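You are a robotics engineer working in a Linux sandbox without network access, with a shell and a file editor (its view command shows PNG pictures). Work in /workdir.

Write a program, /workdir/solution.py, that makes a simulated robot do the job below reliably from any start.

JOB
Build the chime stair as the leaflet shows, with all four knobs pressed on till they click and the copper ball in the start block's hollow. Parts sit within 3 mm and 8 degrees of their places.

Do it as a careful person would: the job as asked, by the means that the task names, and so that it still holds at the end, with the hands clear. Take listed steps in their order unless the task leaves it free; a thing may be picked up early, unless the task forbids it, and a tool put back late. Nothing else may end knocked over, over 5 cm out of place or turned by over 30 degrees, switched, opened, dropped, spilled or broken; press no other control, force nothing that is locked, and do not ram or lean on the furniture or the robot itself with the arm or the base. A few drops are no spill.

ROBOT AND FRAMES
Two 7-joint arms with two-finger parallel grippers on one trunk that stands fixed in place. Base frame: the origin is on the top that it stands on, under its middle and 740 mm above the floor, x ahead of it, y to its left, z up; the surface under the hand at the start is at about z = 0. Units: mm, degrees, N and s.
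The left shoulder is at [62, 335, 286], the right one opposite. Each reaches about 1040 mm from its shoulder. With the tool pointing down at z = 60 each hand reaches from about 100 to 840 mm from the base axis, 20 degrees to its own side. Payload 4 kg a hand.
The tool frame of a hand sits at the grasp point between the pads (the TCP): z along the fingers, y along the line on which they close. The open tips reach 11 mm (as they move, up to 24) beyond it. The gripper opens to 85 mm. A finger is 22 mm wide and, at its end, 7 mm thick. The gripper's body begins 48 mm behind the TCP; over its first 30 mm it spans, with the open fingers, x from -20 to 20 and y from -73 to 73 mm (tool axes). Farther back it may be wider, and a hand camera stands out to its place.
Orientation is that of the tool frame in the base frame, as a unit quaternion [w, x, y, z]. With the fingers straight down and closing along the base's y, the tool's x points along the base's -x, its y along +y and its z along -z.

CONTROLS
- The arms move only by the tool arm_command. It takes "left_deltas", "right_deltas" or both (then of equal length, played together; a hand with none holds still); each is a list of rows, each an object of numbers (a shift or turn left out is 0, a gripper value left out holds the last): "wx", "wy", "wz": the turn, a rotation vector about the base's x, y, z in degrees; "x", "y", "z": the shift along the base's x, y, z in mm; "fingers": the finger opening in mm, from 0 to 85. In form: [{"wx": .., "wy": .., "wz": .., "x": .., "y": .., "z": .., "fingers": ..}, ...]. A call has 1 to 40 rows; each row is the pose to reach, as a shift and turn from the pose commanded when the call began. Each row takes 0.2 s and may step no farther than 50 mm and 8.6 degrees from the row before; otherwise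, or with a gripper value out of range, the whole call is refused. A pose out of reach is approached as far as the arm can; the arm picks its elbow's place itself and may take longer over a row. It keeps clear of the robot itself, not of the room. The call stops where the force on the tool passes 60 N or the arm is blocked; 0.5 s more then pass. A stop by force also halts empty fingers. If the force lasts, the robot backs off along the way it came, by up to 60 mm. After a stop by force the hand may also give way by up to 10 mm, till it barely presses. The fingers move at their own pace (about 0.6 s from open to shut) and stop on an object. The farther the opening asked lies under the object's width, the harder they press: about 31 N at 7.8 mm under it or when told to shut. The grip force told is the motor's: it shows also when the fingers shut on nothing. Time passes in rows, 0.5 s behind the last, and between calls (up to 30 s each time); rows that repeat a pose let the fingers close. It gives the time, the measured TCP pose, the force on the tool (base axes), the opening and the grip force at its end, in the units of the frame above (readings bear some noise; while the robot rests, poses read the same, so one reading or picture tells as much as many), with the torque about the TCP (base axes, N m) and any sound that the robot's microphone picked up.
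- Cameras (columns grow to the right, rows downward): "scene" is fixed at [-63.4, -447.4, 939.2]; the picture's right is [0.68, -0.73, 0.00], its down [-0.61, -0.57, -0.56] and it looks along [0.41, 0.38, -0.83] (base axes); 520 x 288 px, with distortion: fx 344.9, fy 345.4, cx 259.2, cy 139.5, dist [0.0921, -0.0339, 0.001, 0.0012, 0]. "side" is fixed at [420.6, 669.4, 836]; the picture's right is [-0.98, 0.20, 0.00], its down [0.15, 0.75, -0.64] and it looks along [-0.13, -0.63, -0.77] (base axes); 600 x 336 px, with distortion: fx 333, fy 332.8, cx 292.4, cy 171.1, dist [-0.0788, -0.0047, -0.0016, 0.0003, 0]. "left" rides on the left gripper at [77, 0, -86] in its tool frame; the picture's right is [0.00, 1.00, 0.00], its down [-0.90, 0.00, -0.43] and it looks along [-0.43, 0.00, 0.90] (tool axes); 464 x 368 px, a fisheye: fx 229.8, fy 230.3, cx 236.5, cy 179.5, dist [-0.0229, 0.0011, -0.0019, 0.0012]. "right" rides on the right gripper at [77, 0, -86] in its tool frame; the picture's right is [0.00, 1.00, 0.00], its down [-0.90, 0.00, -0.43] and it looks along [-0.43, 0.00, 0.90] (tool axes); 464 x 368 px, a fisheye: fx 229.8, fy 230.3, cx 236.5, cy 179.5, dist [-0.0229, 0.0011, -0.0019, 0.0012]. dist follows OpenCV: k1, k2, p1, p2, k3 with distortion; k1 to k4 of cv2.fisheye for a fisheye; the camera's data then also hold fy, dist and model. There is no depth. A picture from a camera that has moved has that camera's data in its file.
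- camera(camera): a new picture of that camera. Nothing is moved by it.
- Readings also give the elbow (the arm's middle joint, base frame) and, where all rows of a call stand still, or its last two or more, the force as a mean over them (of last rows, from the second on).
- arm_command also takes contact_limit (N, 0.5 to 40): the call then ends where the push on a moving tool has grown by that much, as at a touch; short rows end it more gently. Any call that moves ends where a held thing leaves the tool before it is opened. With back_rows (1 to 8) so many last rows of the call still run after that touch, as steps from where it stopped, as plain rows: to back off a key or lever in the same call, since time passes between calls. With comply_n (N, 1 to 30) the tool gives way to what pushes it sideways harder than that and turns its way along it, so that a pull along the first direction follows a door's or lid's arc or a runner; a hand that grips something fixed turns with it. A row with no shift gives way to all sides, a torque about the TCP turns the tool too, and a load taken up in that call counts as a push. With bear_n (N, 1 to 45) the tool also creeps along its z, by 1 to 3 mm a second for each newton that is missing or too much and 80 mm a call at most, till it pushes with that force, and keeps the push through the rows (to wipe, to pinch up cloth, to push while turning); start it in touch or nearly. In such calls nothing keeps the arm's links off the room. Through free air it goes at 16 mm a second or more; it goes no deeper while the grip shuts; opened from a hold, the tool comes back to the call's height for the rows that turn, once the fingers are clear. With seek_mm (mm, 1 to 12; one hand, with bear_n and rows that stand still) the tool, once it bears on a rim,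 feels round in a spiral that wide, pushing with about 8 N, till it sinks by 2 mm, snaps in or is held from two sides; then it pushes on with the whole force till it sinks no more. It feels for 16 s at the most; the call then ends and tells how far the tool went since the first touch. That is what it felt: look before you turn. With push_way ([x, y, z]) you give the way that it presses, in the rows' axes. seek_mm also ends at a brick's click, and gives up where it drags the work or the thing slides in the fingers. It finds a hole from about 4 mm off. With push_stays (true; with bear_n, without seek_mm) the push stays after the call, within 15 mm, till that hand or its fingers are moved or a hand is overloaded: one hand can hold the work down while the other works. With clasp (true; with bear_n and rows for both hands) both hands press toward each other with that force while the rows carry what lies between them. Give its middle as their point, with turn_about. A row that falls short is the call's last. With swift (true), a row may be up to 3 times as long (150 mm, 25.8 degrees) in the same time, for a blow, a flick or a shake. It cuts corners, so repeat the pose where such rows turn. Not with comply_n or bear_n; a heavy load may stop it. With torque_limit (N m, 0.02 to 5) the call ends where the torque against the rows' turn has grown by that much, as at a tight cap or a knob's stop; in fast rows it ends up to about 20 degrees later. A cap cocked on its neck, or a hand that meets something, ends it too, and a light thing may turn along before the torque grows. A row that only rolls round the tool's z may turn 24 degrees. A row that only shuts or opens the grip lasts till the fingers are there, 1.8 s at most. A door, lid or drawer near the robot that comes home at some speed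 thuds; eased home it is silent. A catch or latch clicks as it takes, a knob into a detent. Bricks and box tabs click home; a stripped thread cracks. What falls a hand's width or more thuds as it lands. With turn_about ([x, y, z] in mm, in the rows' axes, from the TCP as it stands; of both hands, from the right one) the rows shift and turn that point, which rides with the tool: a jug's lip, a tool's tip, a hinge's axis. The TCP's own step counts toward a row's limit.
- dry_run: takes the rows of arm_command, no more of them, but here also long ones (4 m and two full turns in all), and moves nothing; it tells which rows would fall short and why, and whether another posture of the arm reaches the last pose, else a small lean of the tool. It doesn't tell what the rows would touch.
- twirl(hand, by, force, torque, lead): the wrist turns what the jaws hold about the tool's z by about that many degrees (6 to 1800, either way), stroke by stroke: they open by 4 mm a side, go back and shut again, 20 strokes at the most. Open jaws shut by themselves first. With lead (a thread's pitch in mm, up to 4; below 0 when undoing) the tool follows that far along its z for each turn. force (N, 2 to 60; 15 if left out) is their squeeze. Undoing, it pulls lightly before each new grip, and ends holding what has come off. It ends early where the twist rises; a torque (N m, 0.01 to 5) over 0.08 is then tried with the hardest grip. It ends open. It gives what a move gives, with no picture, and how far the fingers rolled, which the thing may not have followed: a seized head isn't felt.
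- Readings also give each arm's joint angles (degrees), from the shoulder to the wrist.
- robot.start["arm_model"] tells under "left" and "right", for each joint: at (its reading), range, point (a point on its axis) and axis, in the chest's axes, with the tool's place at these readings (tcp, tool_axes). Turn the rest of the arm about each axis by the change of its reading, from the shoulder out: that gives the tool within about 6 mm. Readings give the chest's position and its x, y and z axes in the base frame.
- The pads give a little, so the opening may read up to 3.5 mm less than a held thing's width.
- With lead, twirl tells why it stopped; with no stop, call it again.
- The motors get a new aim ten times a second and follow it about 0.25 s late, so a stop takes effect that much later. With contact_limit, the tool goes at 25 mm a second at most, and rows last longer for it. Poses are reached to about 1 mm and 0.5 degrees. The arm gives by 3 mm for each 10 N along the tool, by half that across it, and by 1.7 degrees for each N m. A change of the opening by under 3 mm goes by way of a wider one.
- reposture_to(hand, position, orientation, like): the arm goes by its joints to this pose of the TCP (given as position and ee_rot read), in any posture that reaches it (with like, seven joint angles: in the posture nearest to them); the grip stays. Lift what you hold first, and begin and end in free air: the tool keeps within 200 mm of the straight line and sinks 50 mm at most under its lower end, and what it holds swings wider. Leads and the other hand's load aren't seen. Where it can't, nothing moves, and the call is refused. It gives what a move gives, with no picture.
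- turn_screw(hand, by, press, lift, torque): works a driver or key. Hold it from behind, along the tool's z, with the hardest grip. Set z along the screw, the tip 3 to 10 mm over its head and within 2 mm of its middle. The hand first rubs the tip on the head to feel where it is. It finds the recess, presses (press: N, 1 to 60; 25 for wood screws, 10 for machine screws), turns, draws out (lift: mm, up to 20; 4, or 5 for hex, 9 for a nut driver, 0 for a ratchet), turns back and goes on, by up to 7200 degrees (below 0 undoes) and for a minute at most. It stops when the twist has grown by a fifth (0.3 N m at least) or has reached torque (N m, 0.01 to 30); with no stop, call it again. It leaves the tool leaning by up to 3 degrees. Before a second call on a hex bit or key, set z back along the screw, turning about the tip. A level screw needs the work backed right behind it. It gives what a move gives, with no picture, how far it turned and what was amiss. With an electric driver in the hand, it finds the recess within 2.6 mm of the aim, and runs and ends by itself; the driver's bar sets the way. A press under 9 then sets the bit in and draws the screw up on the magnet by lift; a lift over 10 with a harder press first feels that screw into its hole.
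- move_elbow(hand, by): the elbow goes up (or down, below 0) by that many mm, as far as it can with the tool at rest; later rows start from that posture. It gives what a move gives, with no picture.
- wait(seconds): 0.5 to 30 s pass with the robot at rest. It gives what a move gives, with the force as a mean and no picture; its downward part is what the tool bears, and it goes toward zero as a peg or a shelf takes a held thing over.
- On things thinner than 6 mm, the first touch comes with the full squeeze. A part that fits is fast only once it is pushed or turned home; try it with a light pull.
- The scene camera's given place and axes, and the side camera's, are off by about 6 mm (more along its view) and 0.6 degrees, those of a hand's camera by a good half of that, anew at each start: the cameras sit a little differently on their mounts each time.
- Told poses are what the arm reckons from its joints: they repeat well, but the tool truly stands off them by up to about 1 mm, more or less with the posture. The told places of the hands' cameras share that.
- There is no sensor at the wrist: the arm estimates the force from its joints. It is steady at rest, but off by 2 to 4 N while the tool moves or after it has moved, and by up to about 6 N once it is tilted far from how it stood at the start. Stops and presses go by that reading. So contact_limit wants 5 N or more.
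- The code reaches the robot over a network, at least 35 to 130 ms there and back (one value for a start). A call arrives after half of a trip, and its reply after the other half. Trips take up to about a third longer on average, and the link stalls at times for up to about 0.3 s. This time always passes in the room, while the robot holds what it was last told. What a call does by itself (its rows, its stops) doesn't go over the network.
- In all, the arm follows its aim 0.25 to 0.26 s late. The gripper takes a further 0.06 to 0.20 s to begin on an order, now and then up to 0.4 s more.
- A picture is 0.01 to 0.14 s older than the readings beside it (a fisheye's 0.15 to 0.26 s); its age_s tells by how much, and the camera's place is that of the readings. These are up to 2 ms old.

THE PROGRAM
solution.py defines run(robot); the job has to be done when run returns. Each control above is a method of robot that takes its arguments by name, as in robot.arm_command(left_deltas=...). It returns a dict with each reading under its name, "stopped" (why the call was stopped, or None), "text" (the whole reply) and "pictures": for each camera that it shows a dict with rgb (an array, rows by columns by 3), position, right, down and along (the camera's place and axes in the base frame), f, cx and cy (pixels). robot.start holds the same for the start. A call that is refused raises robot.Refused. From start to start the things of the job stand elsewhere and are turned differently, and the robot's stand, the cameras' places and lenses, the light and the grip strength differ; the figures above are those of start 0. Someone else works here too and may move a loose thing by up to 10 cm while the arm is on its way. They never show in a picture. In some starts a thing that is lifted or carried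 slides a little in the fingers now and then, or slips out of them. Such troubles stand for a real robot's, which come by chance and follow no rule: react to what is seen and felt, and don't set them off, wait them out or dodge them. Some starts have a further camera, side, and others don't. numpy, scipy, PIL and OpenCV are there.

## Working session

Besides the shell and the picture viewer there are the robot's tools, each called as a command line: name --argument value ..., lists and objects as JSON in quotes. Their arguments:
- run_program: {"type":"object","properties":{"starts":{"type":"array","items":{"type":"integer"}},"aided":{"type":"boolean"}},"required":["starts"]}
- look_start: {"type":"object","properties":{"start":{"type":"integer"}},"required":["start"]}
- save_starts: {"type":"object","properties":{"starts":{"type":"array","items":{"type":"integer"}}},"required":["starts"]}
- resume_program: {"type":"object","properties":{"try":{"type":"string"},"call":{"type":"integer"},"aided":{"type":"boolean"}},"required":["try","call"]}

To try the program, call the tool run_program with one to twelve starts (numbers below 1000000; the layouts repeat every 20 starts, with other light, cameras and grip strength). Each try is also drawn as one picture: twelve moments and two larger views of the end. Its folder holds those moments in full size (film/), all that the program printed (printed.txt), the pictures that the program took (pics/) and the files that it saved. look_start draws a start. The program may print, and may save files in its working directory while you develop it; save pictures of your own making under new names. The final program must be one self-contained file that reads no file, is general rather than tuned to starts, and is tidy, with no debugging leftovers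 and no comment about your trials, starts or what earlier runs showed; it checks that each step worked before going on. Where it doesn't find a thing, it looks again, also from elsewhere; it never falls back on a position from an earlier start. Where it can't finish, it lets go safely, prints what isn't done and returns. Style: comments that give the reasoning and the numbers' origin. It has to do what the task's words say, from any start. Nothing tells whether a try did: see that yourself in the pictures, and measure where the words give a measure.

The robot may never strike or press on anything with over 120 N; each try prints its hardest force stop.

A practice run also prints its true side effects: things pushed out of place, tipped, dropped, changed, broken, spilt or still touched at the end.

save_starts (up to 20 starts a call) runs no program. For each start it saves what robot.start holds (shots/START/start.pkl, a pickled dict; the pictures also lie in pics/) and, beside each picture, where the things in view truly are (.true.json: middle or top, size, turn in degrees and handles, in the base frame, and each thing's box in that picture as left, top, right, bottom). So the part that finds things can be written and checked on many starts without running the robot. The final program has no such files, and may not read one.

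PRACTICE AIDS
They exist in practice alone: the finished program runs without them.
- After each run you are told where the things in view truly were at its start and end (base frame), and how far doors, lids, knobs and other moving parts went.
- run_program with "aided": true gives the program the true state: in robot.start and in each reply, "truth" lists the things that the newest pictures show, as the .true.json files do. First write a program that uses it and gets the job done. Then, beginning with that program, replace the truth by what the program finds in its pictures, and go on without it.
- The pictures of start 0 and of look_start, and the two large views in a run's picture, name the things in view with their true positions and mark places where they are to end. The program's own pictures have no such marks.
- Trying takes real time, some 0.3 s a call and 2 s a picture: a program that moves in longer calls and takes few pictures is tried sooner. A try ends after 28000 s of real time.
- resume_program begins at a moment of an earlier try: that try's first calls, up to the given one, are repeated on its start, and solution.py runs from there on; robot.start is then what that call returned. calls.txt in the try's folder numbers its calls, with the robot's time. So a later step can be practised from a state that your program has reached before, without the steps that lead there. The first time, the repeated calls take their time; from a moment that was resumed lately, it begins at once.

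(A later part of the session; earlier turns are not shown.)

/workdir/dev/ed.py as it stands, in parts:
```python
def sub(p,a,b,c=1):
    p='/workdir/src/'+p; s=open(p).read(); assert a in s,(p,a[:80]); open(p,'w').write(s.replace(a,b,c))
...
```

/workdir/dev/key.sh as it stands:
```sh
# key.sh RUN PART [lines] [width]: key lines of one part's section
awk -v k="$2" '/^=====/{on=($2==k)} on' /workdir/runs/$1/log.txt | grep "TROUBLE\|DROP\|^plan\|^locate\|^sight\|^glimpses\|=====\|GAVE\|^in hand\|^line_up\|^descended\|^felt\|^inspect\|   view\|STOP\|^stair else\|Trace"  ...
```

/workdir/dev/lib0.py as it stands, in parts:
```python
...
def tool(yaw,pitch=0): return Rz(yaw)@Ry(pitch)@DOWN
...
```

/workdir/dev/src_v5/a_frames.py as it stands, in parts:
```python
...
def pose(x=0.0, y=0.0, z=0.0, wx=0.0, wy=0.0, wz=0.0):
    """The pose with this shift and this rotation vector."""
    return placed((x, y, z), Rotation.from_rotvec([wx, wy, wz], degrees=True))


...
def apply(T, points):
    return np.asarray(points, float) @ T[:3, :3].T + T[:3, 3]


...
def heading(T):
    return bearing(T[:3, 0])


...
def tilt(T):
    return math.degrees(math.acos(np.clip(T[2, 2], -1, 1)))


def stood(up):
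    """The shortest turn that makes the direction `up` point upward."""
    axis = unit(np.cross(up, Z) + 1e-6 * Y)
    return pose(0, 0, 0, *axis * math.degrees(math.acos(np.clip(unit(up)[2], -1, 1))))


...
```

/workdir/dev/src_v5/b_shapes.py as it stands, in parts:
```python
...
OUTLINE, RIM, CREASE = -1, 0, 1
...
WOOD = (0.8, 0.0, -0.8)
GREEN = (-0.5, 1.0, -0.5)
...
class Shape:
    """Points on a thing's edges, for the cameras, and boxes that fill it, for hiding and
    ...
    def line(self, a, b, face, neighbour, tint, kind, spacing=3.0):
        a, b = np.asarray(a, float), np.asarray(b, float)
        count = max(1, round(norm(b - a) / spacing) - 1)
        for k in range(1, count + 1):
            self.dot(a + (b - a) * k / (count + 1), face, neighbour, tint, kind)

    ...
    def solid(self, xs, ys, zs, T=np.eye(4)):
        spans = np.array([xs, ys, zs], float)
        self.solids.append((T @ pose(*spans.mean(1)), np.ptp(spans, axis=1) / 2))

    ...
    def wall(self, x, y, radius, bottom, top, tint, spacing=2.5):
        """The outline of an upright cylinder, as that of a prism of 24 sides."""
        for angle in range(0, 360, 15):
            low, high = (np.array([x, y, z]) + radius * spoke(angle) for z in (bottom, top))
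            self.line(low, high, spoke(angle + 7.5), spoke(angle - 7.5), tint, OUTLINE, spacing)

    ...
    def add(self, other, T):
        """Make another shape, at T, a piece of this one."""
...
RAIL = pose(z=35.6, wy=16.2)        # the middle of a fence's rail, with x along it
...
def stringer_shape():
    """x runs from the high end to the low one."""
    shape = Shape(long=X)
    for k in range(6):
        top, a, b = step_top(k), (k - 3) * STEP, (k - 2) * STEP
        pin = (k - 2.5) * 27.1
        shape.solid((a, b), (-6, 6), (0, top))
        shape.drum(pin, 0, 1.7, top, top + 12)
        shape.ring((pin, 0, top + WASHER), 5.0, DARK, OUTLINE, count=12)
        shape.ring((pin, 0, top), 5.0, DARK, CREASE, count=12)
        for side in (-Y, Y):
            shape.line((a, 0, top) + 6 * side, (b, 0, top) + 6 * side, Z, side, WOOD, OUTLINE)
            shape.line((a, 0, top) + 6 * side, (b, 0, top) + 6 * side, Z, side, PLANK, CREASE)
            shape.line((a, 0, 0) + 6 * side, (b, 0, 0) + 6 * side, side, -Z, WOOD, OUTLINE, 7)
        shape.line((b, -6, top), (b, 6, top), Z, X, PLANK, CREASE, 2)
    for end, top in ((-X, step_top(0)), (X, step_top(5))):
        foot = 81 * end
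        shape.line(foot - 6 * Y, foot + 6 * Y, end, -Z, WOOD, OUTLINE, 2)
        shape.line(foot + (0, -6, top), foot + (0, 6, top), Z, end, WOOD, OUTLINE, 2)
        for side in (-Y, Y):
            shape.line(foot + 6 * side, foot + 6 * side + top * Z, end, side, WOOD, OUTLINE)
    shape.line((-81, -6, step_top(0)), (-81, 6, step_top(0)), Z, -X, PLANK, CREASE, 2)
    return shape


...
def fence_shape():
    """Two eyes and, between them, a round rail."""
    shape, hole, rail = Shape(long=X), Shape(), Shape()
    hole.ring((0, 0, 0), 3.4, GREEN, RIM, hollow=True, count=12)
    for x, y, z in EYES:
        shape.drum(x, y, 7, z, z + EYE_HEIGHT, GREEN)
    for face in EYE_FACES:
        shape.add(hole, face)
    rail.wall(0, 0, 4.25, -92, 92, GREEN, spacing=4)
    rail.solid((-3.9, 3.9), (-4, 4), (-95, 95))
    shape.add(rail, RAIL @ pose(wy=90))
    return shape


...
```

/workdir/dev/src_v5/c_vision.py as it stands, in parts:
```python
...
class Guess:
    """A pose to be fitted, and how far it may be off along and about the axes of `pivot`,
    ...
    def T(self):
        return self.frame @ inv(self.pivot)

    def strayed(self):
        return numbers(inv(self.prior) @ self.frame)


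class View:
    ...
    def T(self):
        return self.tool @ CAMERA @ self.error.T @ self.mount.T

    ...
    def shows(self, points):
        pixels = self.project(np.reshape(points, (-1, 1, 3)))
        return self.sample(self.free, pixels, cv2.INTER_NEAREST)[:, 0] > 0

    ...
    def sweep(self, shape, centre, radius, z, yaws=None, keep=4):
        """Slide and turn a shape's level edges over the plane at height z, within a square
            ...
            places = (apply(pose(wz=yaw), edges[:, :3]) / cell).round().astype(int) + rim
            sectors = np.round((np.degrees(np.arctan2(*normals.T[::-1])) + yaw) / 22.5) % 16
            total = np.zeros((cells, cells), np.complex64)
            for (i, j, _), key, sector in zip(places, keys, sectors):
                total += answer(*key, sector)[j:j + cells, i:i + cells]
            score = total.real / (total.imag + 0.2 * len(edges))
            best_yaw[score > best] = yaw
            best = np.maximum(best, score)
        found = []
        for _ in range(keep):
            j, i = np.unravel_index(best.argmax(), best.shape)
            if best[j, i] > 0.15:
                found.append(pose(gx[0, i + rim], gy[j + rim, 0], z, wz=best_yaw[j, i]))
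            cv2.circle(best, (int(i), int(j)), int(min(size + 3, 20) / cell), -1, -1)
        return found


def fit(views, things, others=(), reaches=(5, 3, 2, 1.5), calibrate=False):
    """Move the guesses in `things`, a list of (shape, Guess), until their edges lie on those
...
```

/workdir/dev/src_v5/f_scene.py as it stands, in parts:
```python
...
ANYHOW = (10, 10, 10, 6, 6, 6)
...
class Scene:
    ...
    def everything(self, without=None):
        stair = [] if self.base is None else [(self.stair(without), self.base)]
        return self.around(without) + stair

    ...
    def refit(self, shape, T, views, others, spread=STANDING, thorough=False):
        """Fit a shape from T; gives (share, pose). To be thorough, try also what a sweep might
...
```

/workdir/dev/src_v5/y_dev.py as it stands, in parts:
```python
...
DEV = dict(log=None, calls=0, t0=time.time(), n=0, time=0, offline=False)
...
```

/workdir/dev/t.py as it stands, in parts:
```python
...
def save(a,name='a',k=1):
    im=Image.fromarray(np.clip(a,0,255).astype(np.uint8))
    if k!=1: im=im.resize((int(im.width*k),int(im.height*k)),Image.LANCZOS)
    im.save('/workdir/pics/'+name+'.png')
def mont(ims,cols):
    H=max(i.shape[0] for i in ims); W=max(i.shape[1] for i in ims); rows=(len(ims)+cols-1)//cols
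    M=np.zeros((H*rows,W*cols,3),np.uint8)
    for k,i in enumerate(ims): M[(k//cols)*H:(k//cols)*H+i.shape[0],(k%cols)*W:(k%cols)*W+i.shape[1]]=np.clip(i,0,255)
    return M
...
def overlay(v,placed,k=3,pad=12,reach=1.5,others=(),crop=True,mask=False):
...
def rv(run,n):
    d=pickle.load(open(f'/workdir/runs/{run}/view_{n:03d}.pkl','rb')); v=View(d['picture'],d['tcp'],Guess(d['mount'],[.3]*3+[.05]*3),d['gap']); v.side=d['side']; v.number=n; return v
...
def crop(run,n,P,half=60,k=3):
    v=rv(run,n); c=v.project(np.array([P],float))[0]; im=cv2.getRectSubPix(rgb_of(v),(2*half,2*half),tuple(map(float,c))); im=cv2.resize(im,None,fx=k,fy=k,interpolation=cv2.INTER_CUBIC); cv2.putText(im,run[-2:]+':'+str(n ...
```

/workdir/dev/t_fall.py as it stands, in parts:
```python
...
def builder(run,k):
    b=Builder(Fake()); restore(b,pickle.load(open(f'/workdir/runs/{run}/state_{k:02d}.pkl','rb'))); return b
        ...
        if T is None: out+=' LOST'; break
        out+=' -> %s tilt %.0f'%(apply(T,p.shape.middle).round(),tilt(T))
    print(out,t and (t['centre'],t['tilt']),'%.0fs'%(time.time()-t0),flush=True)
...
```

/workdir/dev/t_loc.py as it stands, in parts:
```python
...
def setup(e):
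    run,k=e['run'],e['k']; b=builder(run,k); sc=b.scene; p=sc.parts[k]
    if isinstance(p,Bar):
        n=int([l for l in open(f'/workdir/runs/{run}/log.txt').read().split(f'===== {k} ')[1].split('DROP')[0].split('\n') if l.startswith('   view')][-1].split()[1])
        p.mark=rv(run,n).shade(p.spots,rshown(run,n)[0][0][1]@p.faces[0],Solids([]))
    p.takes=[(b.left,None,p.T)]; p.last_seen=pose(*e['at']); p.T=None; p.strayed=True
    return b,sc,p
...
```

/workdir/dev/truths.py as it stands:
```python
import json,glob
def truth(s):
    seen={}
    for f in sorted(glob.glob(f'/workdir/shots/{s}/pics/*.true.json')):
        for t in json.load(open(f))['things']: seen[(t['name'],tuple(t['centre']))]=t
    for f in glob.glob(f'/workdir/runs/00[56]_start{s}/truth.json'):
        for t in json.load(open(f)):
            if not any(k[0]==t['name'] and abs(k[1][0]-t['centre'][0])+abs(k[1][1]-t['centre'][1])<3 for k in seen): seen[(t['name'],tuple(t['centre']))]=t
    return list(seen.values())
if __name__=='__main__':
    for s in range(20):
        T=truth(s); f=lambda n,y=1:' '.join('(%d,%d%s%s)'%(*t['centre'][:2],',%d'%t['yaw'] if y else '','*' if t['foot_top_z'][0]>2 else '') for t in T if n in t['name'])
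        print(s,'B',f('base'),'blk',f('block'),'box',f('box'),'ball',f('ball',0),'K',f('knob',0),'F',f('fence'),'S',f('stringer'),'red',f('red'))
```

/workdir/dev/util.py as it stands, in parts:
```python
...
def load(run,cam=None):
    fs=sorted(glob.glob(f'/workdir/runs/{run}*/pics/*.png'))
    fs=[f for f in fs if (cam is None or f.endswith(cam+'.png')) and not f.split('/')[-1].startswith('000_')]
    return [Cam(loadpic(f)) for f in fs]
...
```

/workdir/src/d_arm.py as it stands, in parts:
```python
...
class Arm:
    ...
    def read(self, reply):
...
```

View /workdir/pics/a.png

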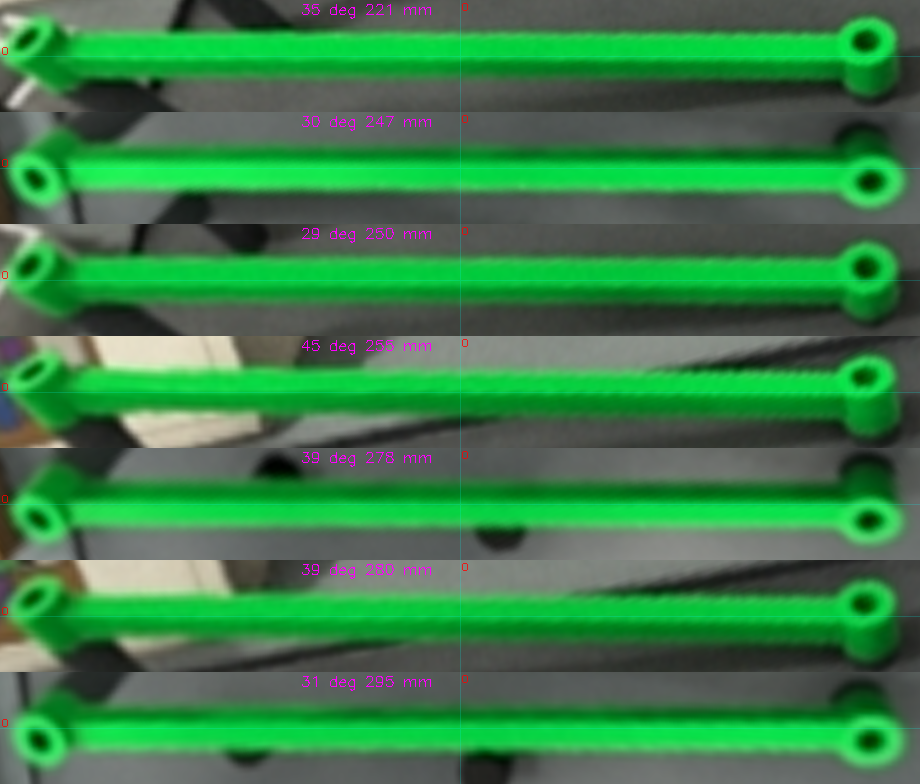

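```bash
cd /workdir; export OMP_NUM_THREADS=1 OPENBLAS_NUM_THREADS=1; cp -r src dev/src_v6; python3 - <<'E'
exec(open('dev/ed.py').read())
sub('b_shapes.py','''    """Two eyes and, between them, a round rail."""
    shape, hole, rail = Shape(long=X), Shape(), Shape()
''','''    """Two eyes and, between them, a square rail."""
    shape, hole, rail = Shape(long=X), Shape(), Shape()
''')
sub('b_shapes.py','''    rail.wall(0, 0, 4.25, -92, 92, GREEN, spacing=4)
    rail.solid((-3.9, 3.9), (-4, 4), (-95, 95))
    shape.add(rail, RAIL @ pose(wy=90))
''','''    for u, v, kind in itertools.product((-Y, Y), (-Z, Z), (OUTLINE, CREASE)):
        rail.line(4 * (u + v) - 92 * X, 4 * (u + v) + 92 * X, u, v, GREEN, kind, spacing=4)
    rail.solid((-95, 95), (-4, 4), (-4, 4))
    shape.add(rail, RAIL)
''')
E
cat > /tmp/fd.py <<'E'
exec(open('/workdir/dev/t_fall.py').read().split("cases=")[0])
import os
# rail dimensions and place against the eyes, from fences on their pegs
full=fence_shape(); eyes=Shape(); eyes.edges=full.edges[np.abs(full.edges[:,0])>90.5]; eyes.solids=full.solids
for run in sorted(glob.glob('/workdir/runs/015_*')):
    run=run.split('/')[-1]
    if not os.path.exists(f'/workdir/runs/{run}/state_11.pkl'): continue
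    b=builder(run,11); sc=b.scene; n0=pickle.load(open(f'/workdir/runs/{run}/state_11.pkl','rb'))['n']; p=sc.parts[11]; V=[]
    for n in range(1,n0+3):
        v=rv(run,n); v.mount=Guess(b.left.mount.T if v.side=='left' else b.right.mount.T,[.1]*6)
        if norm(v.eye-apply(p.T,p.shape.middle))<330 and v.side=='right' and v.shows(apply(p.T@RAIL,[[-60,0,0],[60,0,0]])).all(): V.append(v)
    g=Guess(p.T,(3,3,3,2,2,2),RAIL); others=sc.everything(p); s,=fit(V,[(full,g)],others); s1=[fit([v],[(full,Guess(g.T,[.3]*6))],others)[0] for v in V]
    ge=Guess(g.T,(3,3,3,2,2,2),RAIL); se,=fit(V,[(eyes,ge)],others)
    print(run[-2:],len(V),'%.2f'%s,np.round(s1,2),g.strayed(),'eyes %.2f'%se,ge.strayed())
E
python3 /tmp/fd.py
```

```text
61 4 0.79 [0.6  0.69 0.9  0.87] [-0.72 -0.8   0.09 -2.82 -0.2  -0.25] eyes 0.79 [ 0.04  0.06 -0.05  0.49 -0.1  -0.01]
64 3 0.86 [0.71 0.89 0.86] [ 0.26  0.19 -0.47  2.61 -0.28 -0.12] eyes 0.83 [ 0.08  0.16 -0.31 -0.56  0.    0.08]
65 4 0.74 [0.92 0.73 0.88 0.85] [ 0.69  0.26 -1.97  1.79 -0.51 -0.28] eyes 0.71 [-0.18  0.16  0.55  0.12  0.1   0.04]
66 7 0.91 [0.88 0.87 0.85 0.88 0.87 0.86 0.84] [-0.14  0.31 -0.31  0.72  0.01 -0.12] eyes 0.77 [-0.05 -0.1   0.22 -1.3  -0.08 -0.02]
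67 5 0.88 [0.74 0.86 0.86 0.88 0.87] [ 0.16  0.58 -1.12  1.05 -0.56 -0.14] eyes 0.85 [-0.01  0.02  0.01 -0.58 -0.02  0.02]
69 5 0.92 [0.87 0.92 0.91 0.89 0.83] [-0.22 -0.04  0.07  1.14 -0.07 -0.13] eyes 0.84 [-0.05  0.05  0.27 -0.5   0.1   0.  ]
70 4 0.72 [0.66 0.67 0.72 0.68] [ 0.46  0.36  0.08  1.24  0.09 -0.04] eyes 0.85 [-0.02  0.02  0.12 -1.67  0.1  -0.01]
72 7 0.83 [0.7  0.66 0.87 0.91 0.9  0.87 0.82] [-0.33 -0.23 -0.24  0.29  0.1  -0.24] eyes 0.83 [-0.04  0.    0.02 -1.06 -0.09 -0.02]
74 3 0.86 [0.74 0.9  0.9 ] [ 0.41 -0.11 -0.95  2.11 -0.5  -0.17] eyes 0.86 [-0.08  0.05  0.33 -1.04  0.09  0.03]
75 4 0.85 [0.82 0.64 0.9  0.86] [-0.03  0.05 -0.35  1.73 -0.53 -0.17] eyes 0.80 [-0.05  0.11  0.15 -0.75 -0.    0.05]
```

```bash
cd /workdir; bash dev/key.sh 015_start61 13 70 175 | tail -n +4
```

```text
v105 sight knob 0.75 [-0.36 0.55 -0.14 0. 0.01 -0.26] [429.21 -9.69 -0.23 0.01 0. 0.33]
DROP 13 [359.3 59.54 141.77 -0.24 0.07 -112.75]
TROUBLE knob dropped on purpose
v106 glimpses [((0.44), ([356., 49., 97.])), ((0.4), ([311., 138., 52.])), ((0.44), ([319., -115., 53.])), ((0.37), ([330., 116., 91.])), ((0.4), ([337., -84., 96.]))]
v107 locate knob 0.61 [370.24 81.7 61.8] 89 ANY
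v108 locate knob 0.65 [370.05 81.65 61.2] 89 STD
TROUBLE knob no way to take it was found
v109 locate knob 0.61 [370.87 81.64 61.23] 89 STD
sight knob 1.0 [0.01 1.08 -0.02 2.04 0. 0.] [371.55 75.22 61.15 -64.31 -71.53 -65.32]
TROUBLE knob no way to take it was found
v110 locate knob 0.7 [356.91 59.79 94.21] 1 ANY
sight knob 1.0 [26.78 -16.25 -13.63 -101.67 36.11 -104.15] [356.75 59.64 87.71 0.88 2.25 136.63]
plan knob right 8.7 [-4. -3.78 32.3 66.49 -167.27 -0.] (1.0, 5.5, 0) None
v111 locate knob 0.71 [347.13 52.46 81.2] 88 ANY
sight knob 1.0 [-2.72 6.75 -7.21 -97.95 -42.33 -103.77] [353.94 52.69 80.73 1.48 -86.02 1.2]
TROUBLE knob it lies otherwise than it seemed
TROUBLE knob no way to take it was found
v112 glimpses [((0.53), ([320., -114., 55.])), ((0.41), ([311., 137., 52.])), ((0.33), ([326., 113., 93.])), ((0.32), ([313., 89., 121.])), ((0.33), ([310., 138., 51.]))]
v113 locate knob 0.6 [311.71 -123.17 37.87] 12 ANY
TROUBLE knob no way to take it was found
v114 locate knob 0.67 [311.62 -123.28 37.41] 13 STD
sight knob 1.0 [-0.15 0.03 -0.11 0. -0.01 -0.] [312.61 -122.17 31.01 3.04 -13.68 70.15]
TROUBLE knob no way to take it was found
v115 locate knob 0.7 [310.77 -122.55 34.21] 19 ANY
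sight knob 1.0 [0.11 1.05 -5.48 -5.74 -4.17 0.21] [312.5 -120.78 25.61 0.59 -20.83 69.54]
TROUBLE knob no way to take it was found
v116 locate knob 0.75 [312.76 -125.03 42.86] 23 ANY
sight knob 1.0 [0.73 -4.73 8.28 -9.13 -0.21 0.02] [314.83 -123.47 34.49 -7.16 -26.5 67.74]
plan knob left 2.0 [9.34 -10.98 36.25 -150.18 -41.69 15.05] None [307.88 -162.86 34.49 -7.16 -26.5 67.74] DRAG [-6.95 -39.39]
v117 locate knob 0.65 [312.05 -124.33 40.25] 26 STD
sight knob 1.0 [-0.02 0.17 -0.12 -0.07 0.08 -0.] [314.72 -123.4 34.32 -7.27 -26.48 67.72]
v118 glimpses [((0.75), ([267., -265., 39.])), ((0.59), ([312., -127., 51.])), ((0.6), ([259., -269., 10.])), ((0.52), ([357., -100., 53.])), ((0.53), ([270., -264., 48.]))]
v119 locate knob 0.8 [258.3 -268.91 10.39] 0 STD
plan knob right 10.1 [4.36 -2.53 27.82 -168.72 45.36 22.21] (7.5, 0, -15) None
v120 locate knob 0.87 [258.11 -268.63 10.45] 0 STD
sight knob 1.0 [-0.02 0.34 0.13 0. 0. 0.] [258.11 -268.63 3.91 0. 0. 30.1]
v121 locate knob 0.59 [257.92 -268.47 10.43] 0 STD
sight knob 1.0 [-0.1 0.24 -0.05 -0. 0. -0.] [257.9 -268.47 3.86 0. 0. 30.1]
TROUBLE knob the grip missed
plan knob right 11.9 [1.72 -4.74 27.82 -139.52 97.86 18.37] (7.5, 0, -15) None
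v122 locate knob 0.39 [218.77 -290.55 11.55] 90 STD
sight knob 0.0
v123 locate knob 0.39 [217.77 -227.72 11.55] 90 STD
sight knob 0.0
TROUBLE knob the grip missed
plan knob right 13.9 [0.31 -0.85 27.82 -139.52 97.86 18.37] (7.5, -4, -15) None
v124 locate knob 0.47 [224.02 -220.1 7.31] 90 STD
sight knob 0.0
v125 locate knob 0.39 [250.53 -308.03 10.48] 0 STD
sight knob 0.0
TROUBLE knob the grip missed
plan knob right 15.3 [0.78 -0.45 27.82 -168.72 45.36 22.21] (7.5, -4, -15) None
v126 locate knob 0.4 [219.67 -262.59 11.56] 90 STD
sight knob 0.0
v127 locate knob 0.3 [226.57 -279.5 11.53] 90 STD
sight knob 0.0
TROUBLE knob the grip missed
plan knob left 15.2 [-3.04 8.41 28.18 90.91 129.6 -20.15] (7.5, 0, -25) [447.47 -57.53 0. -0. 0. 180.]
v128 locate knob 0.78 [321.88 -345.02 10.23] 0 STD
sight knob 1.0 [16.88 -98.38 -0.33 -0. 0. -0.] [321.83 -345.12 3.53 -0. 0. 30.1]
TROUBLE knob it lies otherwise than it seemed
GAVE UP 13 the knob could not be built in
```

```bash
cd /workdir; export OMP_NUM_THREADS=1 OPENBLAS_NUM_THREADS=1; awk '/^=====/{on=($2==13)} on' runs/015_start61/log.txt | grep -n "STOP" | cut -c1-260 | head; grep -n "N)" runs/015_start61/log.txt | head -3 | cut -c1-300;  python3 - <<'E'
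exec(open('dev/t.py').read())
r='015_start61'
ims=[crop(r,106,(357,61,94),70,3),crop(r,107,(357,61,94),70,3),crop(r,110,(357,61,94),70,3),crop(r,115,(312,-124,40),70,3),crop(r,118,(290,-200,40),140,1.5),crop(r,121,(258,-268,10),70,3)]
save(mont(ims,3))
E
```

```text
(no output)
```

View /workdir/pics/a.png

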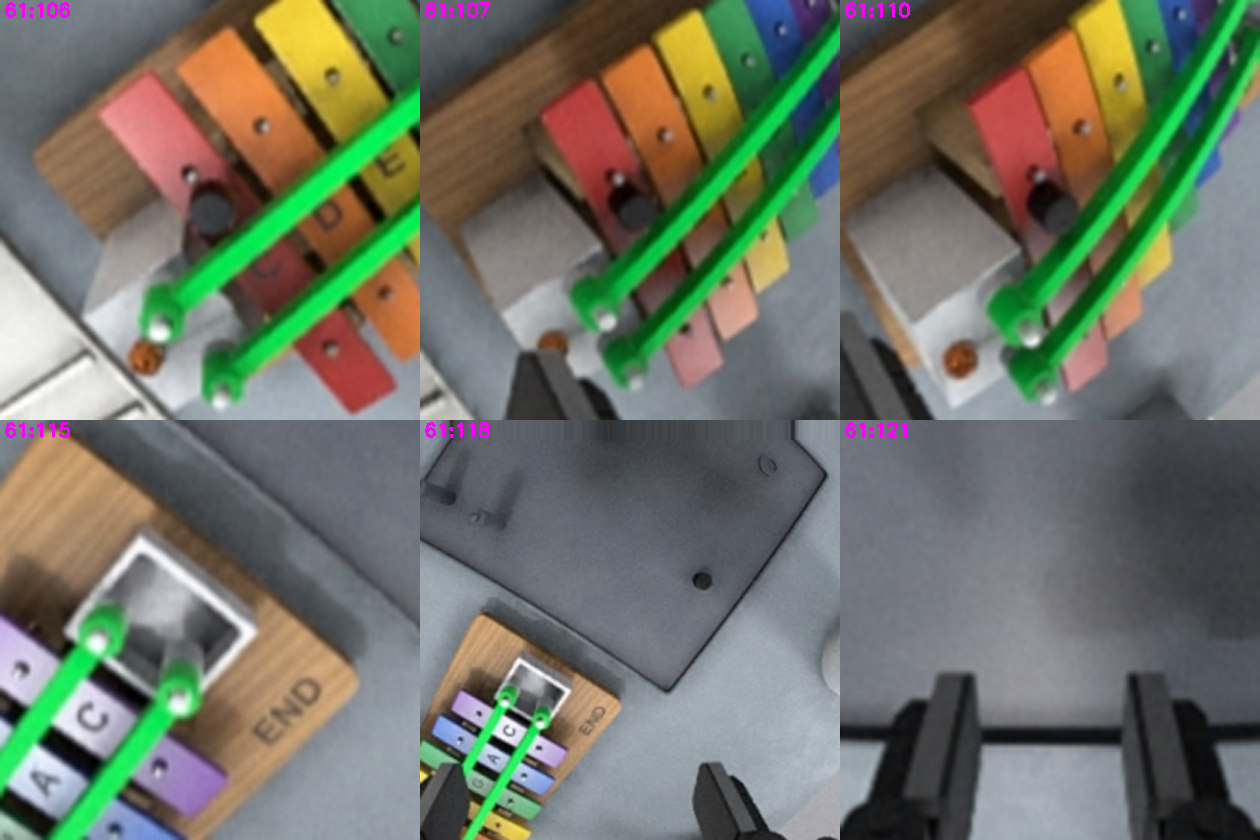

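```bash
cd /workdir; export OMP_NUM_THREADS=1 OPENBLAS_NUM_THREADS=1; (python3 dev/t_loc.py stringer,box,block,ball,knob > /tmp/old1.txt &) ; python3 dev/t_loc.py bar > /tmp/old2.txt; sleep 20; cat /tmp/old1.txt /tmp/old2.txt
```

```text
0 60 stringer v17 ([380, 185, 24], 91) rank None/0.00: 3s
6 61 knob v106 ([357, 61, 94], 0) rank 0/0.44: | BAD 40.9/89/0 | BAD 40.9/89/0 | BAD 41.2/89/0 | ok 1.2/2/0 5s
7 61 knob v128 ([523, -274, 7], 0) rank 0/0.74: | BAD 10.5/3/0 1s
8 64 ball v64 ([122, -89, 6], 88) rank 0/0.75: | ok 1.1/0/0 | ok 1.1/0/0 | ok 1.0/0/0 2s
11 64 knob v101 ([335, -394, 11], 0) rank 0/0.75: | ok 1.2/0/0 | ok 1.3/0/0 4s
12 64 knob v104 ([355, -393, 11], 0) rank 0/0.75: | ok 1.2/0/0 | ok 1.1/0/0 | ok 1.2/0/0 3s
13 65 stringer v14 ([375, 97, 46], 6) rank 0/0.80: | ok 0.6/0/0 | ok 0.5/0/0 9s
14 65 stringer v17 ([378, 80, 45], 5) rank 0/0.83: | ok 0.1/0/0 | ok 0.5/0/0 | ok 0.5/0/0 9s
17 65 end box v78 ([434, -32, 25], 0) rank 0/0.85: | ok 0.6/0/0 | ok 0.4/0/0 29s
18 65 end box v81 ([430, -5, 25], 0) rank 0/0.81: | ok 1.6/1/1 | ok 1.5/0/1 | ok 1.6/0/1 14s
20 66 stringer v14 ([330, 122, 54], 9) rank None/0.00: 3s
24 66 start block v74 ([289, 61, 75], 0) rank 0/0.77: | ok 1.1/0/0 | ok 0.8/0/0 | ok 1.2/0/0 21s
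25 66 end box v83 ([518, -308, 25], 0) rank 0/0.76: | ok 1.5/0/0 | ok 1.5/0/0 | ok 0.7/0/0 33s
28 67 knob v96 ([456, -70, 29], 0) rank 0/0.62: | ok 1.1/1/0 | ok 1.1/1/0 | ok 1.3/6/0 | BAD 4.2/3/0 6s
29 67 knob v108 ([347, -137, 7], 0) rank 0/0.75: | ok 0.9/0/0 1s
30 67 knob v114 ([425, -182, 7], 0) rank 1/0.75: | ok 1.0/0/0 | ok 1.0/0/0 | ok 1.1/0/0 5s
31 69 stringer v17 ([276, 238, 10], 84) rank None/0.00: 3s
1 61 purple bar v26 ([200, 42, 14], 12) rank 0/0.87: | ok 2.7/3/1 | ok 2.7/3/1 | ok 3.0/3/1 7s
2 61 blue bar v35 ([175, 105, 3], 0) rank 0/0.89: | ok 0.9/10/0 | ok 0.5/0/0 | ok 0.8/0/0 | ok 1.2/0/0 8s
3 61 yellow bar v50 ([326, 98, 25], 0) rank 0/0.83: | ok 1.2/13/0 | ok 0.8/13/0 5s
4 61 yellow bar v53 ([346, 106, 25], 0) rank 0/0.91: | ok 1.9/7/1 | ok 1.1/7/0 | ok 1.3/7/0 5s
15 65 blue bar v36 ([284, -14, 87], 0) rank 0/0.91: | ok 0.9/2/0 | ok 0.9/2/0 | ok 0.8/2/0 6s
16 65 orange bar v55 ([277, -3, 83], 43) rank 0/0.89: | ok 1.9/8/1 | ok 1.5/1/0 | ok 2.3/1/1 6s
21 66 green bar v41 ([246, 231, 16], 0) rank 0/0.83: | ok 0.5/0/0 | ok 1.2/0/0 5s
22 66 green bar v44 ([232, 207, 16], 0) rank 0/0.91: | ok 0.8/0/0 | ok 0.7/0/0 | ok 1.2/0/0 6s
23 66 red bar v63 ([344, 63, 25], 0) rank 0/0.90: | ok 2.1/13/1 | ok 3.0/13/1 | ok 2.6/10/0 | ok 1.2/10/0 8s
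26 67 purple bar v27 ([281, 209, 21], 0) rank 0/0.85: | ok 1.1/2/1 | ok 1.1/2/0 | ok 0.9/2/0 7s
27 67 red bar v56 ([319, 210, 16], 0) rank 0/0.91: | ok 1.0/0/1 | ok 1.2/0/1 | ok 0.8/0/1 7s
32 69 purple bar v53 ([265, 212, 19], 9) rank 0/0.88: | ok 2.7/0/2 | ok 2.5/0/2 5s
33 69 purple bar v56 ([288, 199, 3], 0) rank 0/0.84: | ok 0.8/0/1 | ok 0.4/0/0 | ok 0.6/0/0 5s
34 69 blue bar v65 ([283, 241, 3], 180) rank 0/0.90: | ok 0.9/5/0 | ok 0.4/0/0 5s
35 69 blue bar v68 ([311, 242, 3], 180) rank 0/0.90: | BAD 1.5/4/180 | BAD 1.0/0/180 4s
36 69 blue bar v71 ([306, 216, 3], 180) rank 0/0.91: | BAD 0.8/4/180 | BAD 0.4/0/180 | BAD 0.3/0/180 5s
41 70 green bar v43 ([338, 248, 86], 4) rank 0/0.82: | ok 1.8/8/0 | ok 2.6/8/0 | ok 1.9/6/0 7s
46 72 orange bar v62 ([409, 250, 16], 3) rank 0/0.91: | ok 2.2/3/0 | ok 1.4/3/0 | ok 1.0/3/0 7s
47 72 red bar v71 ([443, 87, 25], 180) rank 0/0.90: | ok 1.8/10/1 | ok 1.5/10/1 | ok 1.4/10/0 7s
51 74 blue bar v28 ([268, 108, 3], 0) rank 0/0.91: | ok 1.6/2/0 | ok 1.7/0/0 5s
52 74 blue bar v31 ([254, 85, 3], 0) rank 0/0.91: | ok 2.8/2/0 | ok 1.5/0/0 | ok 1.2/0/0 5s
53 74 green bar v40 ([252, -4, 60], 7) rank 0/0.85: | ok 1.2/10/1 | ok 1.9/10/1 | ok 2.1/10/1 6s
54 74 green bar v44 ([288, 201, 16], 0) rank 0/0.91: | ok 0.7/0/0 2s
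55 74 yellow bar v51 ([301, 96, 3], 0) rank 0/0.91: | ok 0.6/0/1 | ok 0.6/0/1 5s
56 74 yellow bar v54 ([325, 87, 3], 0) rank 0/0.91: | ok 0.9/0/1 | ok 1.1/0/1 | ok 1.1/0/1 6s
57 74 red bar v68 ([346, 112, 11], 7) rank 0/0.88: | ok 2.4/3/0 | ok 2.2/6/1 | ok 0.6/2/0 7s
60 75 yellow bar v50 ([261, 217, 15], 13) rank 0/0.91: | ok 1.3/11/3 | ok 1.9/2/1 | BAD 4.7/4/0 | ok 2.9/4/1 9s
```

```bash
cd /workdir; export OMP_NUM_THREADS=1 OPENBLAS_NUM_THREADS=1; cat /tmp/old1.txt | tail -n +18; python3 - <<'E'
exec(open('dev/t.py').read())
ims=[crop('015_start'+r,n,P,105,2) for r,n,P in (('60',17,(380,185,24)),('66',14,(330,122,54)),('69',17,(276,238,10)),('73',15,(289,119,9)),('70',19,(383,212,60)),('72',19,(370,4,60)))]
save(mont(ims,3))
E
```

```text
37 69 end box v120 ([413, 112, 25], 0) rank 0/0.75: | ok 0.2/0/0 | ok 0.2/0/0 29s
38 69 end box v123 ([442, 111, 25], 0) rank 0/0.78: | ok 0.5/0/0 | ok 0.5/0/0 | ok 0.5/0/0 14s
```

View /workdir/pics/a.png

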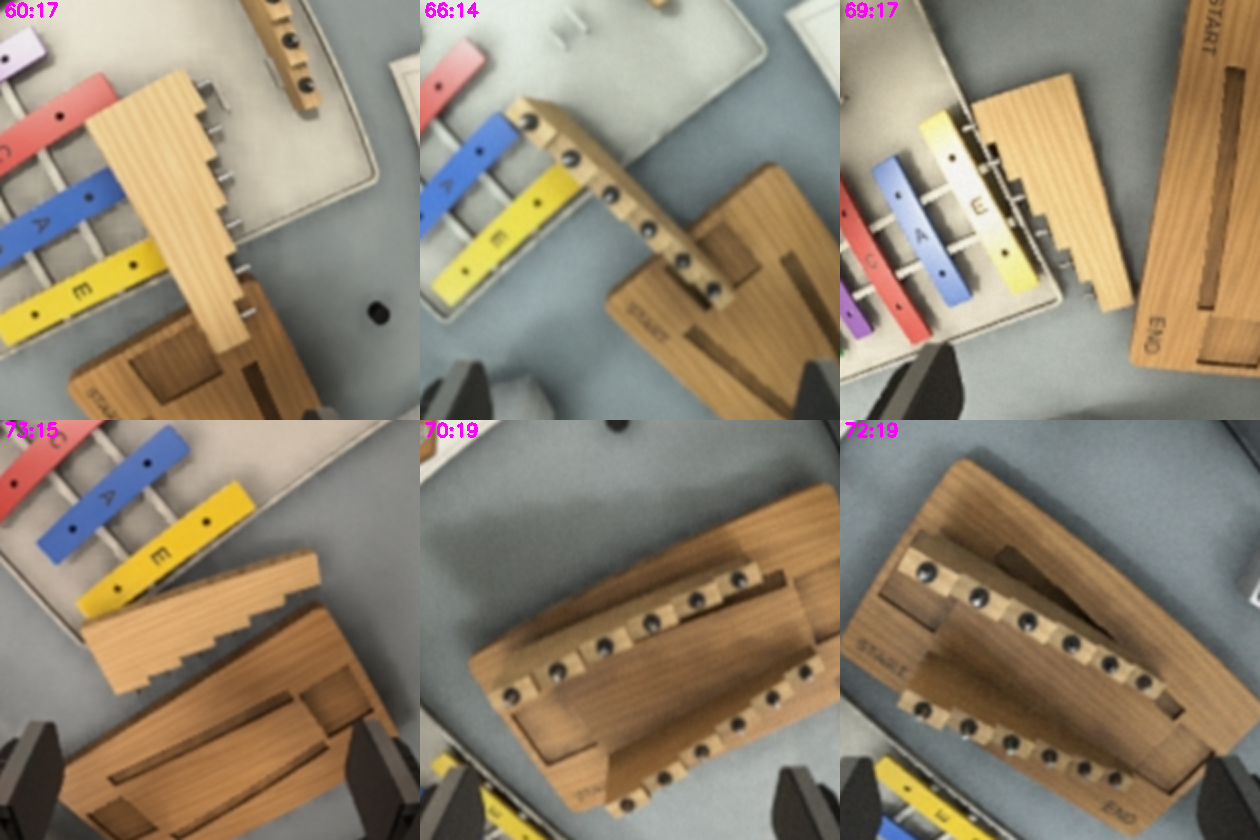

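```bash
cd /workdir; export OMP_NUM_THREADS=1 OPENBLAS_NUM_THREADS=1; cat /tmp/old1.txt | tail -n +20; python3 - <<'E'
exec(open('dev/ed.py').read())
sub('b_shapes.py','''            shape.line((a, 0, 0) + 6 * side, (b, 0, 0) + 6 * side, side, -Z, WOOD, OUTLINE, 7)
''','''            shape.line((a, 0, 0) + 6 * side, (b, 0, 0) + 6 * side, side, -Z, WOOD, OUTLINE, 7)
            shape.line((b, 0, top - 8) + 6 * side, (b, 0, top) + 6 * side, side, X, WOOD, OUTLINE, 2)
''')
E
cat > /tmp/sw.py <<'E'
exec(open('/workdir/dev/t_loc.py').read().rsplit('if __name__',1)[0])
for i,e in enumerate(EP):
    if e['k']>1 or not e['first']: continue
    b,sc,p=setup(e); v=rv(e['run'],e['views'][0]); t=e['truth']; others=sc.everything(p); print(i,e['run'],e['views'][0],t)
    for r,rest in enumerate(p.rests):
        shape=Shape(); shape.add(p.shape,rest); out=''
        for z in (2,14,26,45):
            L=v.sweep(shape,v.tool[:2,3],240,z,keep=6); R=[sc.refit(p.shape,T@rest,[v],others,ANYHOW) for T in L]
            out+=' z%d:'%z+''.join(' %d%s'%(100*s,'*' if norm(apply(T,p.shape.middle)-t[0])<10 else '+' if norm((apply(T,p.shape.middle)-t[0])[:2])<25 else '') for s,T in R)
        print('  ',r,out)
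E
python3 /tmp/sw.py
```

```text
40 70 stringer v19 ([383, 212, 60], 0) rank 19/0.21: | LOST | LOST | LOST | LOST 12s
0 015_start60 17 ([380.0, 185.0, 24.0], 91, -88.0)
   0  z2: 36 75 24 23 20 26 z14: 36 30 74 27 8 33 z26: 28 35 31 21 19 24 z45: 31 35 21 22 34 39
   1  z2: 23 25 5 3 9 40 z14: 18 15 29 22 10 12 z26: 20 28 25 21 22 17 z45: 24 22 16 19 22 18
   2  z2: 32 2 11 12 16 3 z14: 41 3 23 27 18 16 z26: 41 11 20 25 25 21 z45: 21 19 24 27 20 19
13 015_start65 14 ([375.0, 97.0, 46.0], 6, -88.0)
   0  z2: 82 77* 37 44 62+ 53 z14: 78 45 35 82 43 63 z26: 32 70 53 72 51 48 z45: 42 50 40 45 47 39
   1  z2: 3 20 20 45 32 19 z14: 23 5 32 33 3 38 z26: 33 28 26 37 32 22 z45: 33 28 34 31 39 34
   2  z2: 26 23 0 17 27 22 z14: 39 11 33 20 31 23 z26: 35 22 19 45 23 19 z45: 23 20 32 29 22 23
20 015_start66 14 ([330.0, 122.0, 54.0], 9, -84.0)
   0  z2: 41 27 4 31 34 19 z14: 39 35 7 33 65 37 z26: 40 34 31 26 54 37 z45: 41 38 56 21 57 38
   1  z2: 20 17 37 4 0 4 z14: 24 22 23 40 14 33 z26: 22 23 29 14 23 25 z45: 21 20 18 29 23 26
   2  z2: 21 15 8 8 9 10 z14: 17 16 20 7 13 17 z26: 26 15 24 15 28 25 z45: 26 15 26 20 13 23
31 015_start69 17 ([276.0, 238.0, 10.0], 84, 172.0)
   0  z2: 61 39 39 48 62 27 z14: 56 60 52 25 24 47 z26: 31 30 25 21 23 18 z45: 24 36 32 35 25 34
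   1  z2: 8 21 14 21 12 29 z14: 22 21 28 28 13 38 z26: 20 23 27 24 18 34 z45: 19 34 21 26 18 20
   2  z2: 47 37 0 17 10 21 z14: 44 19 40 13 7 10 z26: 44 42 36 8 23 36 z45: 33 40 38 24 37 30
40 015_start70 19 ([383.0, 212.0, 60.0], 0, -98.0)
   0  z2: 38+ 25 13 40 19 33 z14: 58 43 35 29 36 31 z26: 34 42 48 33 73 42 z45: 41 42 42 25 24 35
   1  z2: 10 21+ 13 10+ 24 34 z14: 18 24+ 18 20 23+ 24 z26: 22 23+ 24+ 22 22 28 z45: 27 25 20 19 17 36
   2  z2: 15 19+ 27 12 16+ 0 z14: 19 17+ 20 22 30 43 z26: 26 23 17+ 19 17 45 z45: 32 23+ 24 26 15 17
45 015_start72 19 ([370.0, 4.0, 60.0], 0, -166.0)
   0  z2: 43 49 20 45 36 30 z14: 43 21 31 40 46 40 z26: 28 38 32 45 35 21 z45: 31 32 29 37 31 20
   1  z2: 5 16 0 26 19+ 42 z14: 31+ 40 25 29 24 23 z26: 28+ 39 12 33 18 23 z45: 29+ 26 44 22 36 31
   2  z2: 16 26 21 25 0 5 z14: 51 22 37 13 12 28 z26: 45 20 25 15 31 20 z45: 45 21 31 24 20 26
50 015_start73 15 ([289.0, 119.0, 9.0], 106, -18.0)
   0  z2: 38 37 34 35 23 27 z14: 39 39 35 25 38 33 z26: 35 40 23 36 42 41 z45: 26 39 29 19 40 35
   1  z2: 11 12 6 23 0 14 z14: 23 8 17 28 36 27 z26: 24+ 17 17 27 25 19 z45: 21+ 17 19 27 20 26
   2  z2: 11 13 14 23 5 22 z14: 11 17 14 27 17 30 z26: 14 27 18 23 28 16 z45: 24+ 17 17 30 17 27
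59 015_start75 26 ([404.0, 357.0, 51.0], 7, -77.0)
   0  z2: 24 14 13 84* 67 64 z14: 24 84* 20 33 67 54 z26: 84* 30 57+ 31 34 64 z45: 16 41 76* 34 57+ 64
   1  z2: 14 8 17 15 20 9 z14: 18 20 25 8 16 29 z26: 18 24 23 25 41 16 z45: 24 19 17 40 22 25
   2  z2: 18 29 27 33 30 0 z14: 43 33 33 17 20 36 z26: 25 28 21 18 37 39 z45: 31 22 38 18 19 43
```

```bash
cd /workdir; export OMP_NUM_THREADS=1 OPENBLAS_NUM_THREADS=1; cat > /tmp/sw2.py <<'E'
exec(open('/workdir/dev/t_loc.py').read().rsplit('if __name__',1)[0])
src=open('/workdir/src/c_vision.py').read().replace("        found = []\n        for _ in range(keep)","        DEV['best']=(best.copy(),gx[0,rim:rim+cells],gy[rim:rim+cells,0],best_yaw,len(edges))\n        found = []\n        for _ in range(keep)"); exec(src)
ims=[]
for i in (0,31,50,20,40,45):
    e=EP[i]; b,sc,p=setup(e); v=rv(e['run'],e['views'][0]); t=e['truth']; others=sc.everything(p); R=[]
    for r,rest in enumerate(p.rests):
        for w in (-16,0,16):
          for wy in (-9,0,9):
            T=pose(*t[0],wz=t[2])@pose(wx=w)@pose(wy=wy)@stood(p.ups[r])@pose(*-p.shape.middle); R.append((*sc.refit(p.shape,T,[v],others,(2,2,2,4,4,4)),r))
    s,T,r=max(R,key=by_first); shape=Shape(); shape.add(p.shape,p.rests[r]); z=apply(T,p.shape.middle)[2]-apply(p.rests[r],p.shape.middle)[2]
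    v.sweep(shape,v.tool[:2,3],240,z); B,xs,ys,Yw,n=DEV['best']; a=np.abs(xs-t[0][0])<10; c=np.abs(ys-t[0][1])<10
    print(i,'share %.2f'%s,'rest',r,'z %.0f'%z,'tilt %.0f'%tilt(T),'at truth %.2f'%B[c][:,a].max(),'max %.2f'%B.max(),n)
    ims.append(overlay(v,[(p.shape,T)],k=-400,others=others))
save(mont(ims,3))
E
python3 /tmp/sw2.py
```

```text
0 share 0.79 rest 2 z 18 tilt 90 at truth 0.23 max 0.42 168
31 share 0.76 rest 1 z 4 tilt 78 at truth 0.26 max 0.41 168
50 share 0.73 rest 1 z 2 tilt 108 at truth 0.28 max 0.45 168
20 share 0.75 rest 0 z 17 tilt 8 at truth 0.28 max 0.40 214
40 share 0.66 rest 0 z 22 tilt 1 at truth 0.21 max 0.32 214
45 share 0.74 rest 0 z 22 tilt 12 at truth 0.20 max 0.29 214
```

View /workdir/pics/a.png

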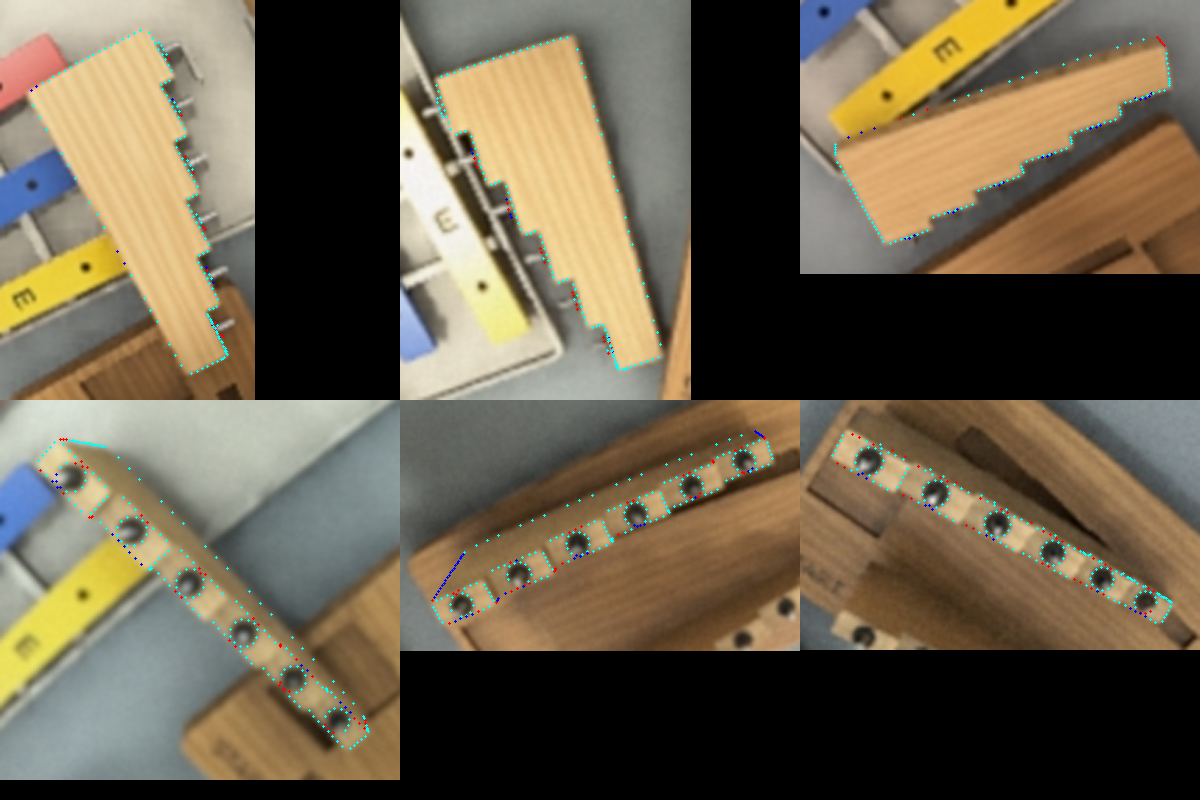

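```bash
cd /workdir; export OMP_NUM_THREADS=1 OPENBLAS_NUM_THREADS=1; cat > /tmp/sw3.py <<'E'
exec(open('/workdir/dev/t_loc.py').read().rsplit('if __name__',1)[0])
src=open('/workdir/src/c_vision.py').read().replace("        found = []\n        for _ in range(keep)","        DEV['L']=locals()\n        found = []\n        for _ in range(keep)"); exec(src)
for i in (0,31,50,20,40,45):
    e=EP[i]; b,sc,p=setup(e); v=rv(e['run'],e['views'][0]); t=e['truth']; others=sc.everything(p); R=[]
    for r,rest in enumerate(p.rests):
        for w in (-16,0,16):
            T=pose(*t[0],wz=t[2])@pose(wx=w)@stood(p.ups[r])@pose(*-p.shape.middle); R.append((*sc.refit(p.shape,T,[v],others,(2,2,2,4,4,4)),r))
    s,T,r=max(R,key=by_first); shape=Shape(); shape.add(p.shape,p.rests[r]); z=apply(T,p.shape.middle)[2]-apply(p.rests[r],p.shape.middle)[2]
    F=T@inv(p.rests[r]); c=apply(T,p.shape.middle)
    v.sweep(shape,c,5,z,yaws=[heading(F)]); L=DEV['L']; g=collections.defaultdict(list)
    for (a,j,_),key,sector,ed in zip(L['places'],L['keys'],L['sectors'],L['edges']):
        x=L['answer'](*key,sector)[j+1,a+1]
        if x.imag: g[tuple(np.round(key[1],1)[[0,2]].tolist()),int(key[2]),'foot' if ed[8]<-.95 else ''].append(x.real)
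    print(i,'cell %.1f'%L['cell'],'best %.2f'%L['best'].max(),{k:(len(x),round(float(np.mean(x)),2)) for k,x in g.items()})
E
python3 /tmp/sw3.py
```

```text
0 cell 4.0 best -1.00 {((-0.3, -0.3), -1, ''): (12, -0.64), ((0.8, -0.8), -1, ''): (52, 0.38), ((-0.3, -0.3), 1, ''): (2, -0.99), ((1.0, -0.3), 1, ''): (4, 0.9), ((0.8, -0.8), 1, 'foot'): (4, -0.1)}
31 cell 4.0 best -1.00 {((-0.3, -0.3), -1, ''): (15, -0.91), ((0.8, -0.8), 1, 'foot'): (9, 0.75), ((0.8, -0.8), -1, ''): (46, 0.7)}
50 cell 4.0 best -1.00 {((-0.3, -0.3), -1, ''): (15, -0.98), ((0.8, -0.8), 1, 'foot'): (14, 0.39), ((0.8, -0.8), -1, ''): (41, 0.9)}
20 cell 4.0 best -1.00 {((-0.3, -0.3), -1, ''): (19, 0.51), ((-0.3, -0.3), 1, ''): (17, 0.56), ((0.8, -0.8), -1, ''): (28, 0.08), ((1.0, -0.3), 1, ''): (25, 0.26), ((0.8, -0.8), 1, 'foot'): (9, 0.55)}
40 cell 4.0 best -1.00 {((-0.3, -0.3), -1, ''): (19, 0.42), ((-0.3, -0.3), 1, ''): (17, 0.83), ((0.8, -0.8), -1, ''): (28, -0.51), ((1.0, -0.3), 1, ''): (34, 0.07), ((0.8, -0.8), 1, 'foot'): (9, -0.34)}
45 cell 4.0 best -1.00 {((-0.3, -0.3), -1, ''): (18, 0.73), ((-0.3, -0.3), 1, ''): (18, 0.74), ((0.8, -0.8), -1, ''): (28, -0.54), ((1.0, -0.3), 1, ''): (27, 0.31), ((0.8, -0.8), 1, 'foot'): (9, -0.32)}
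```

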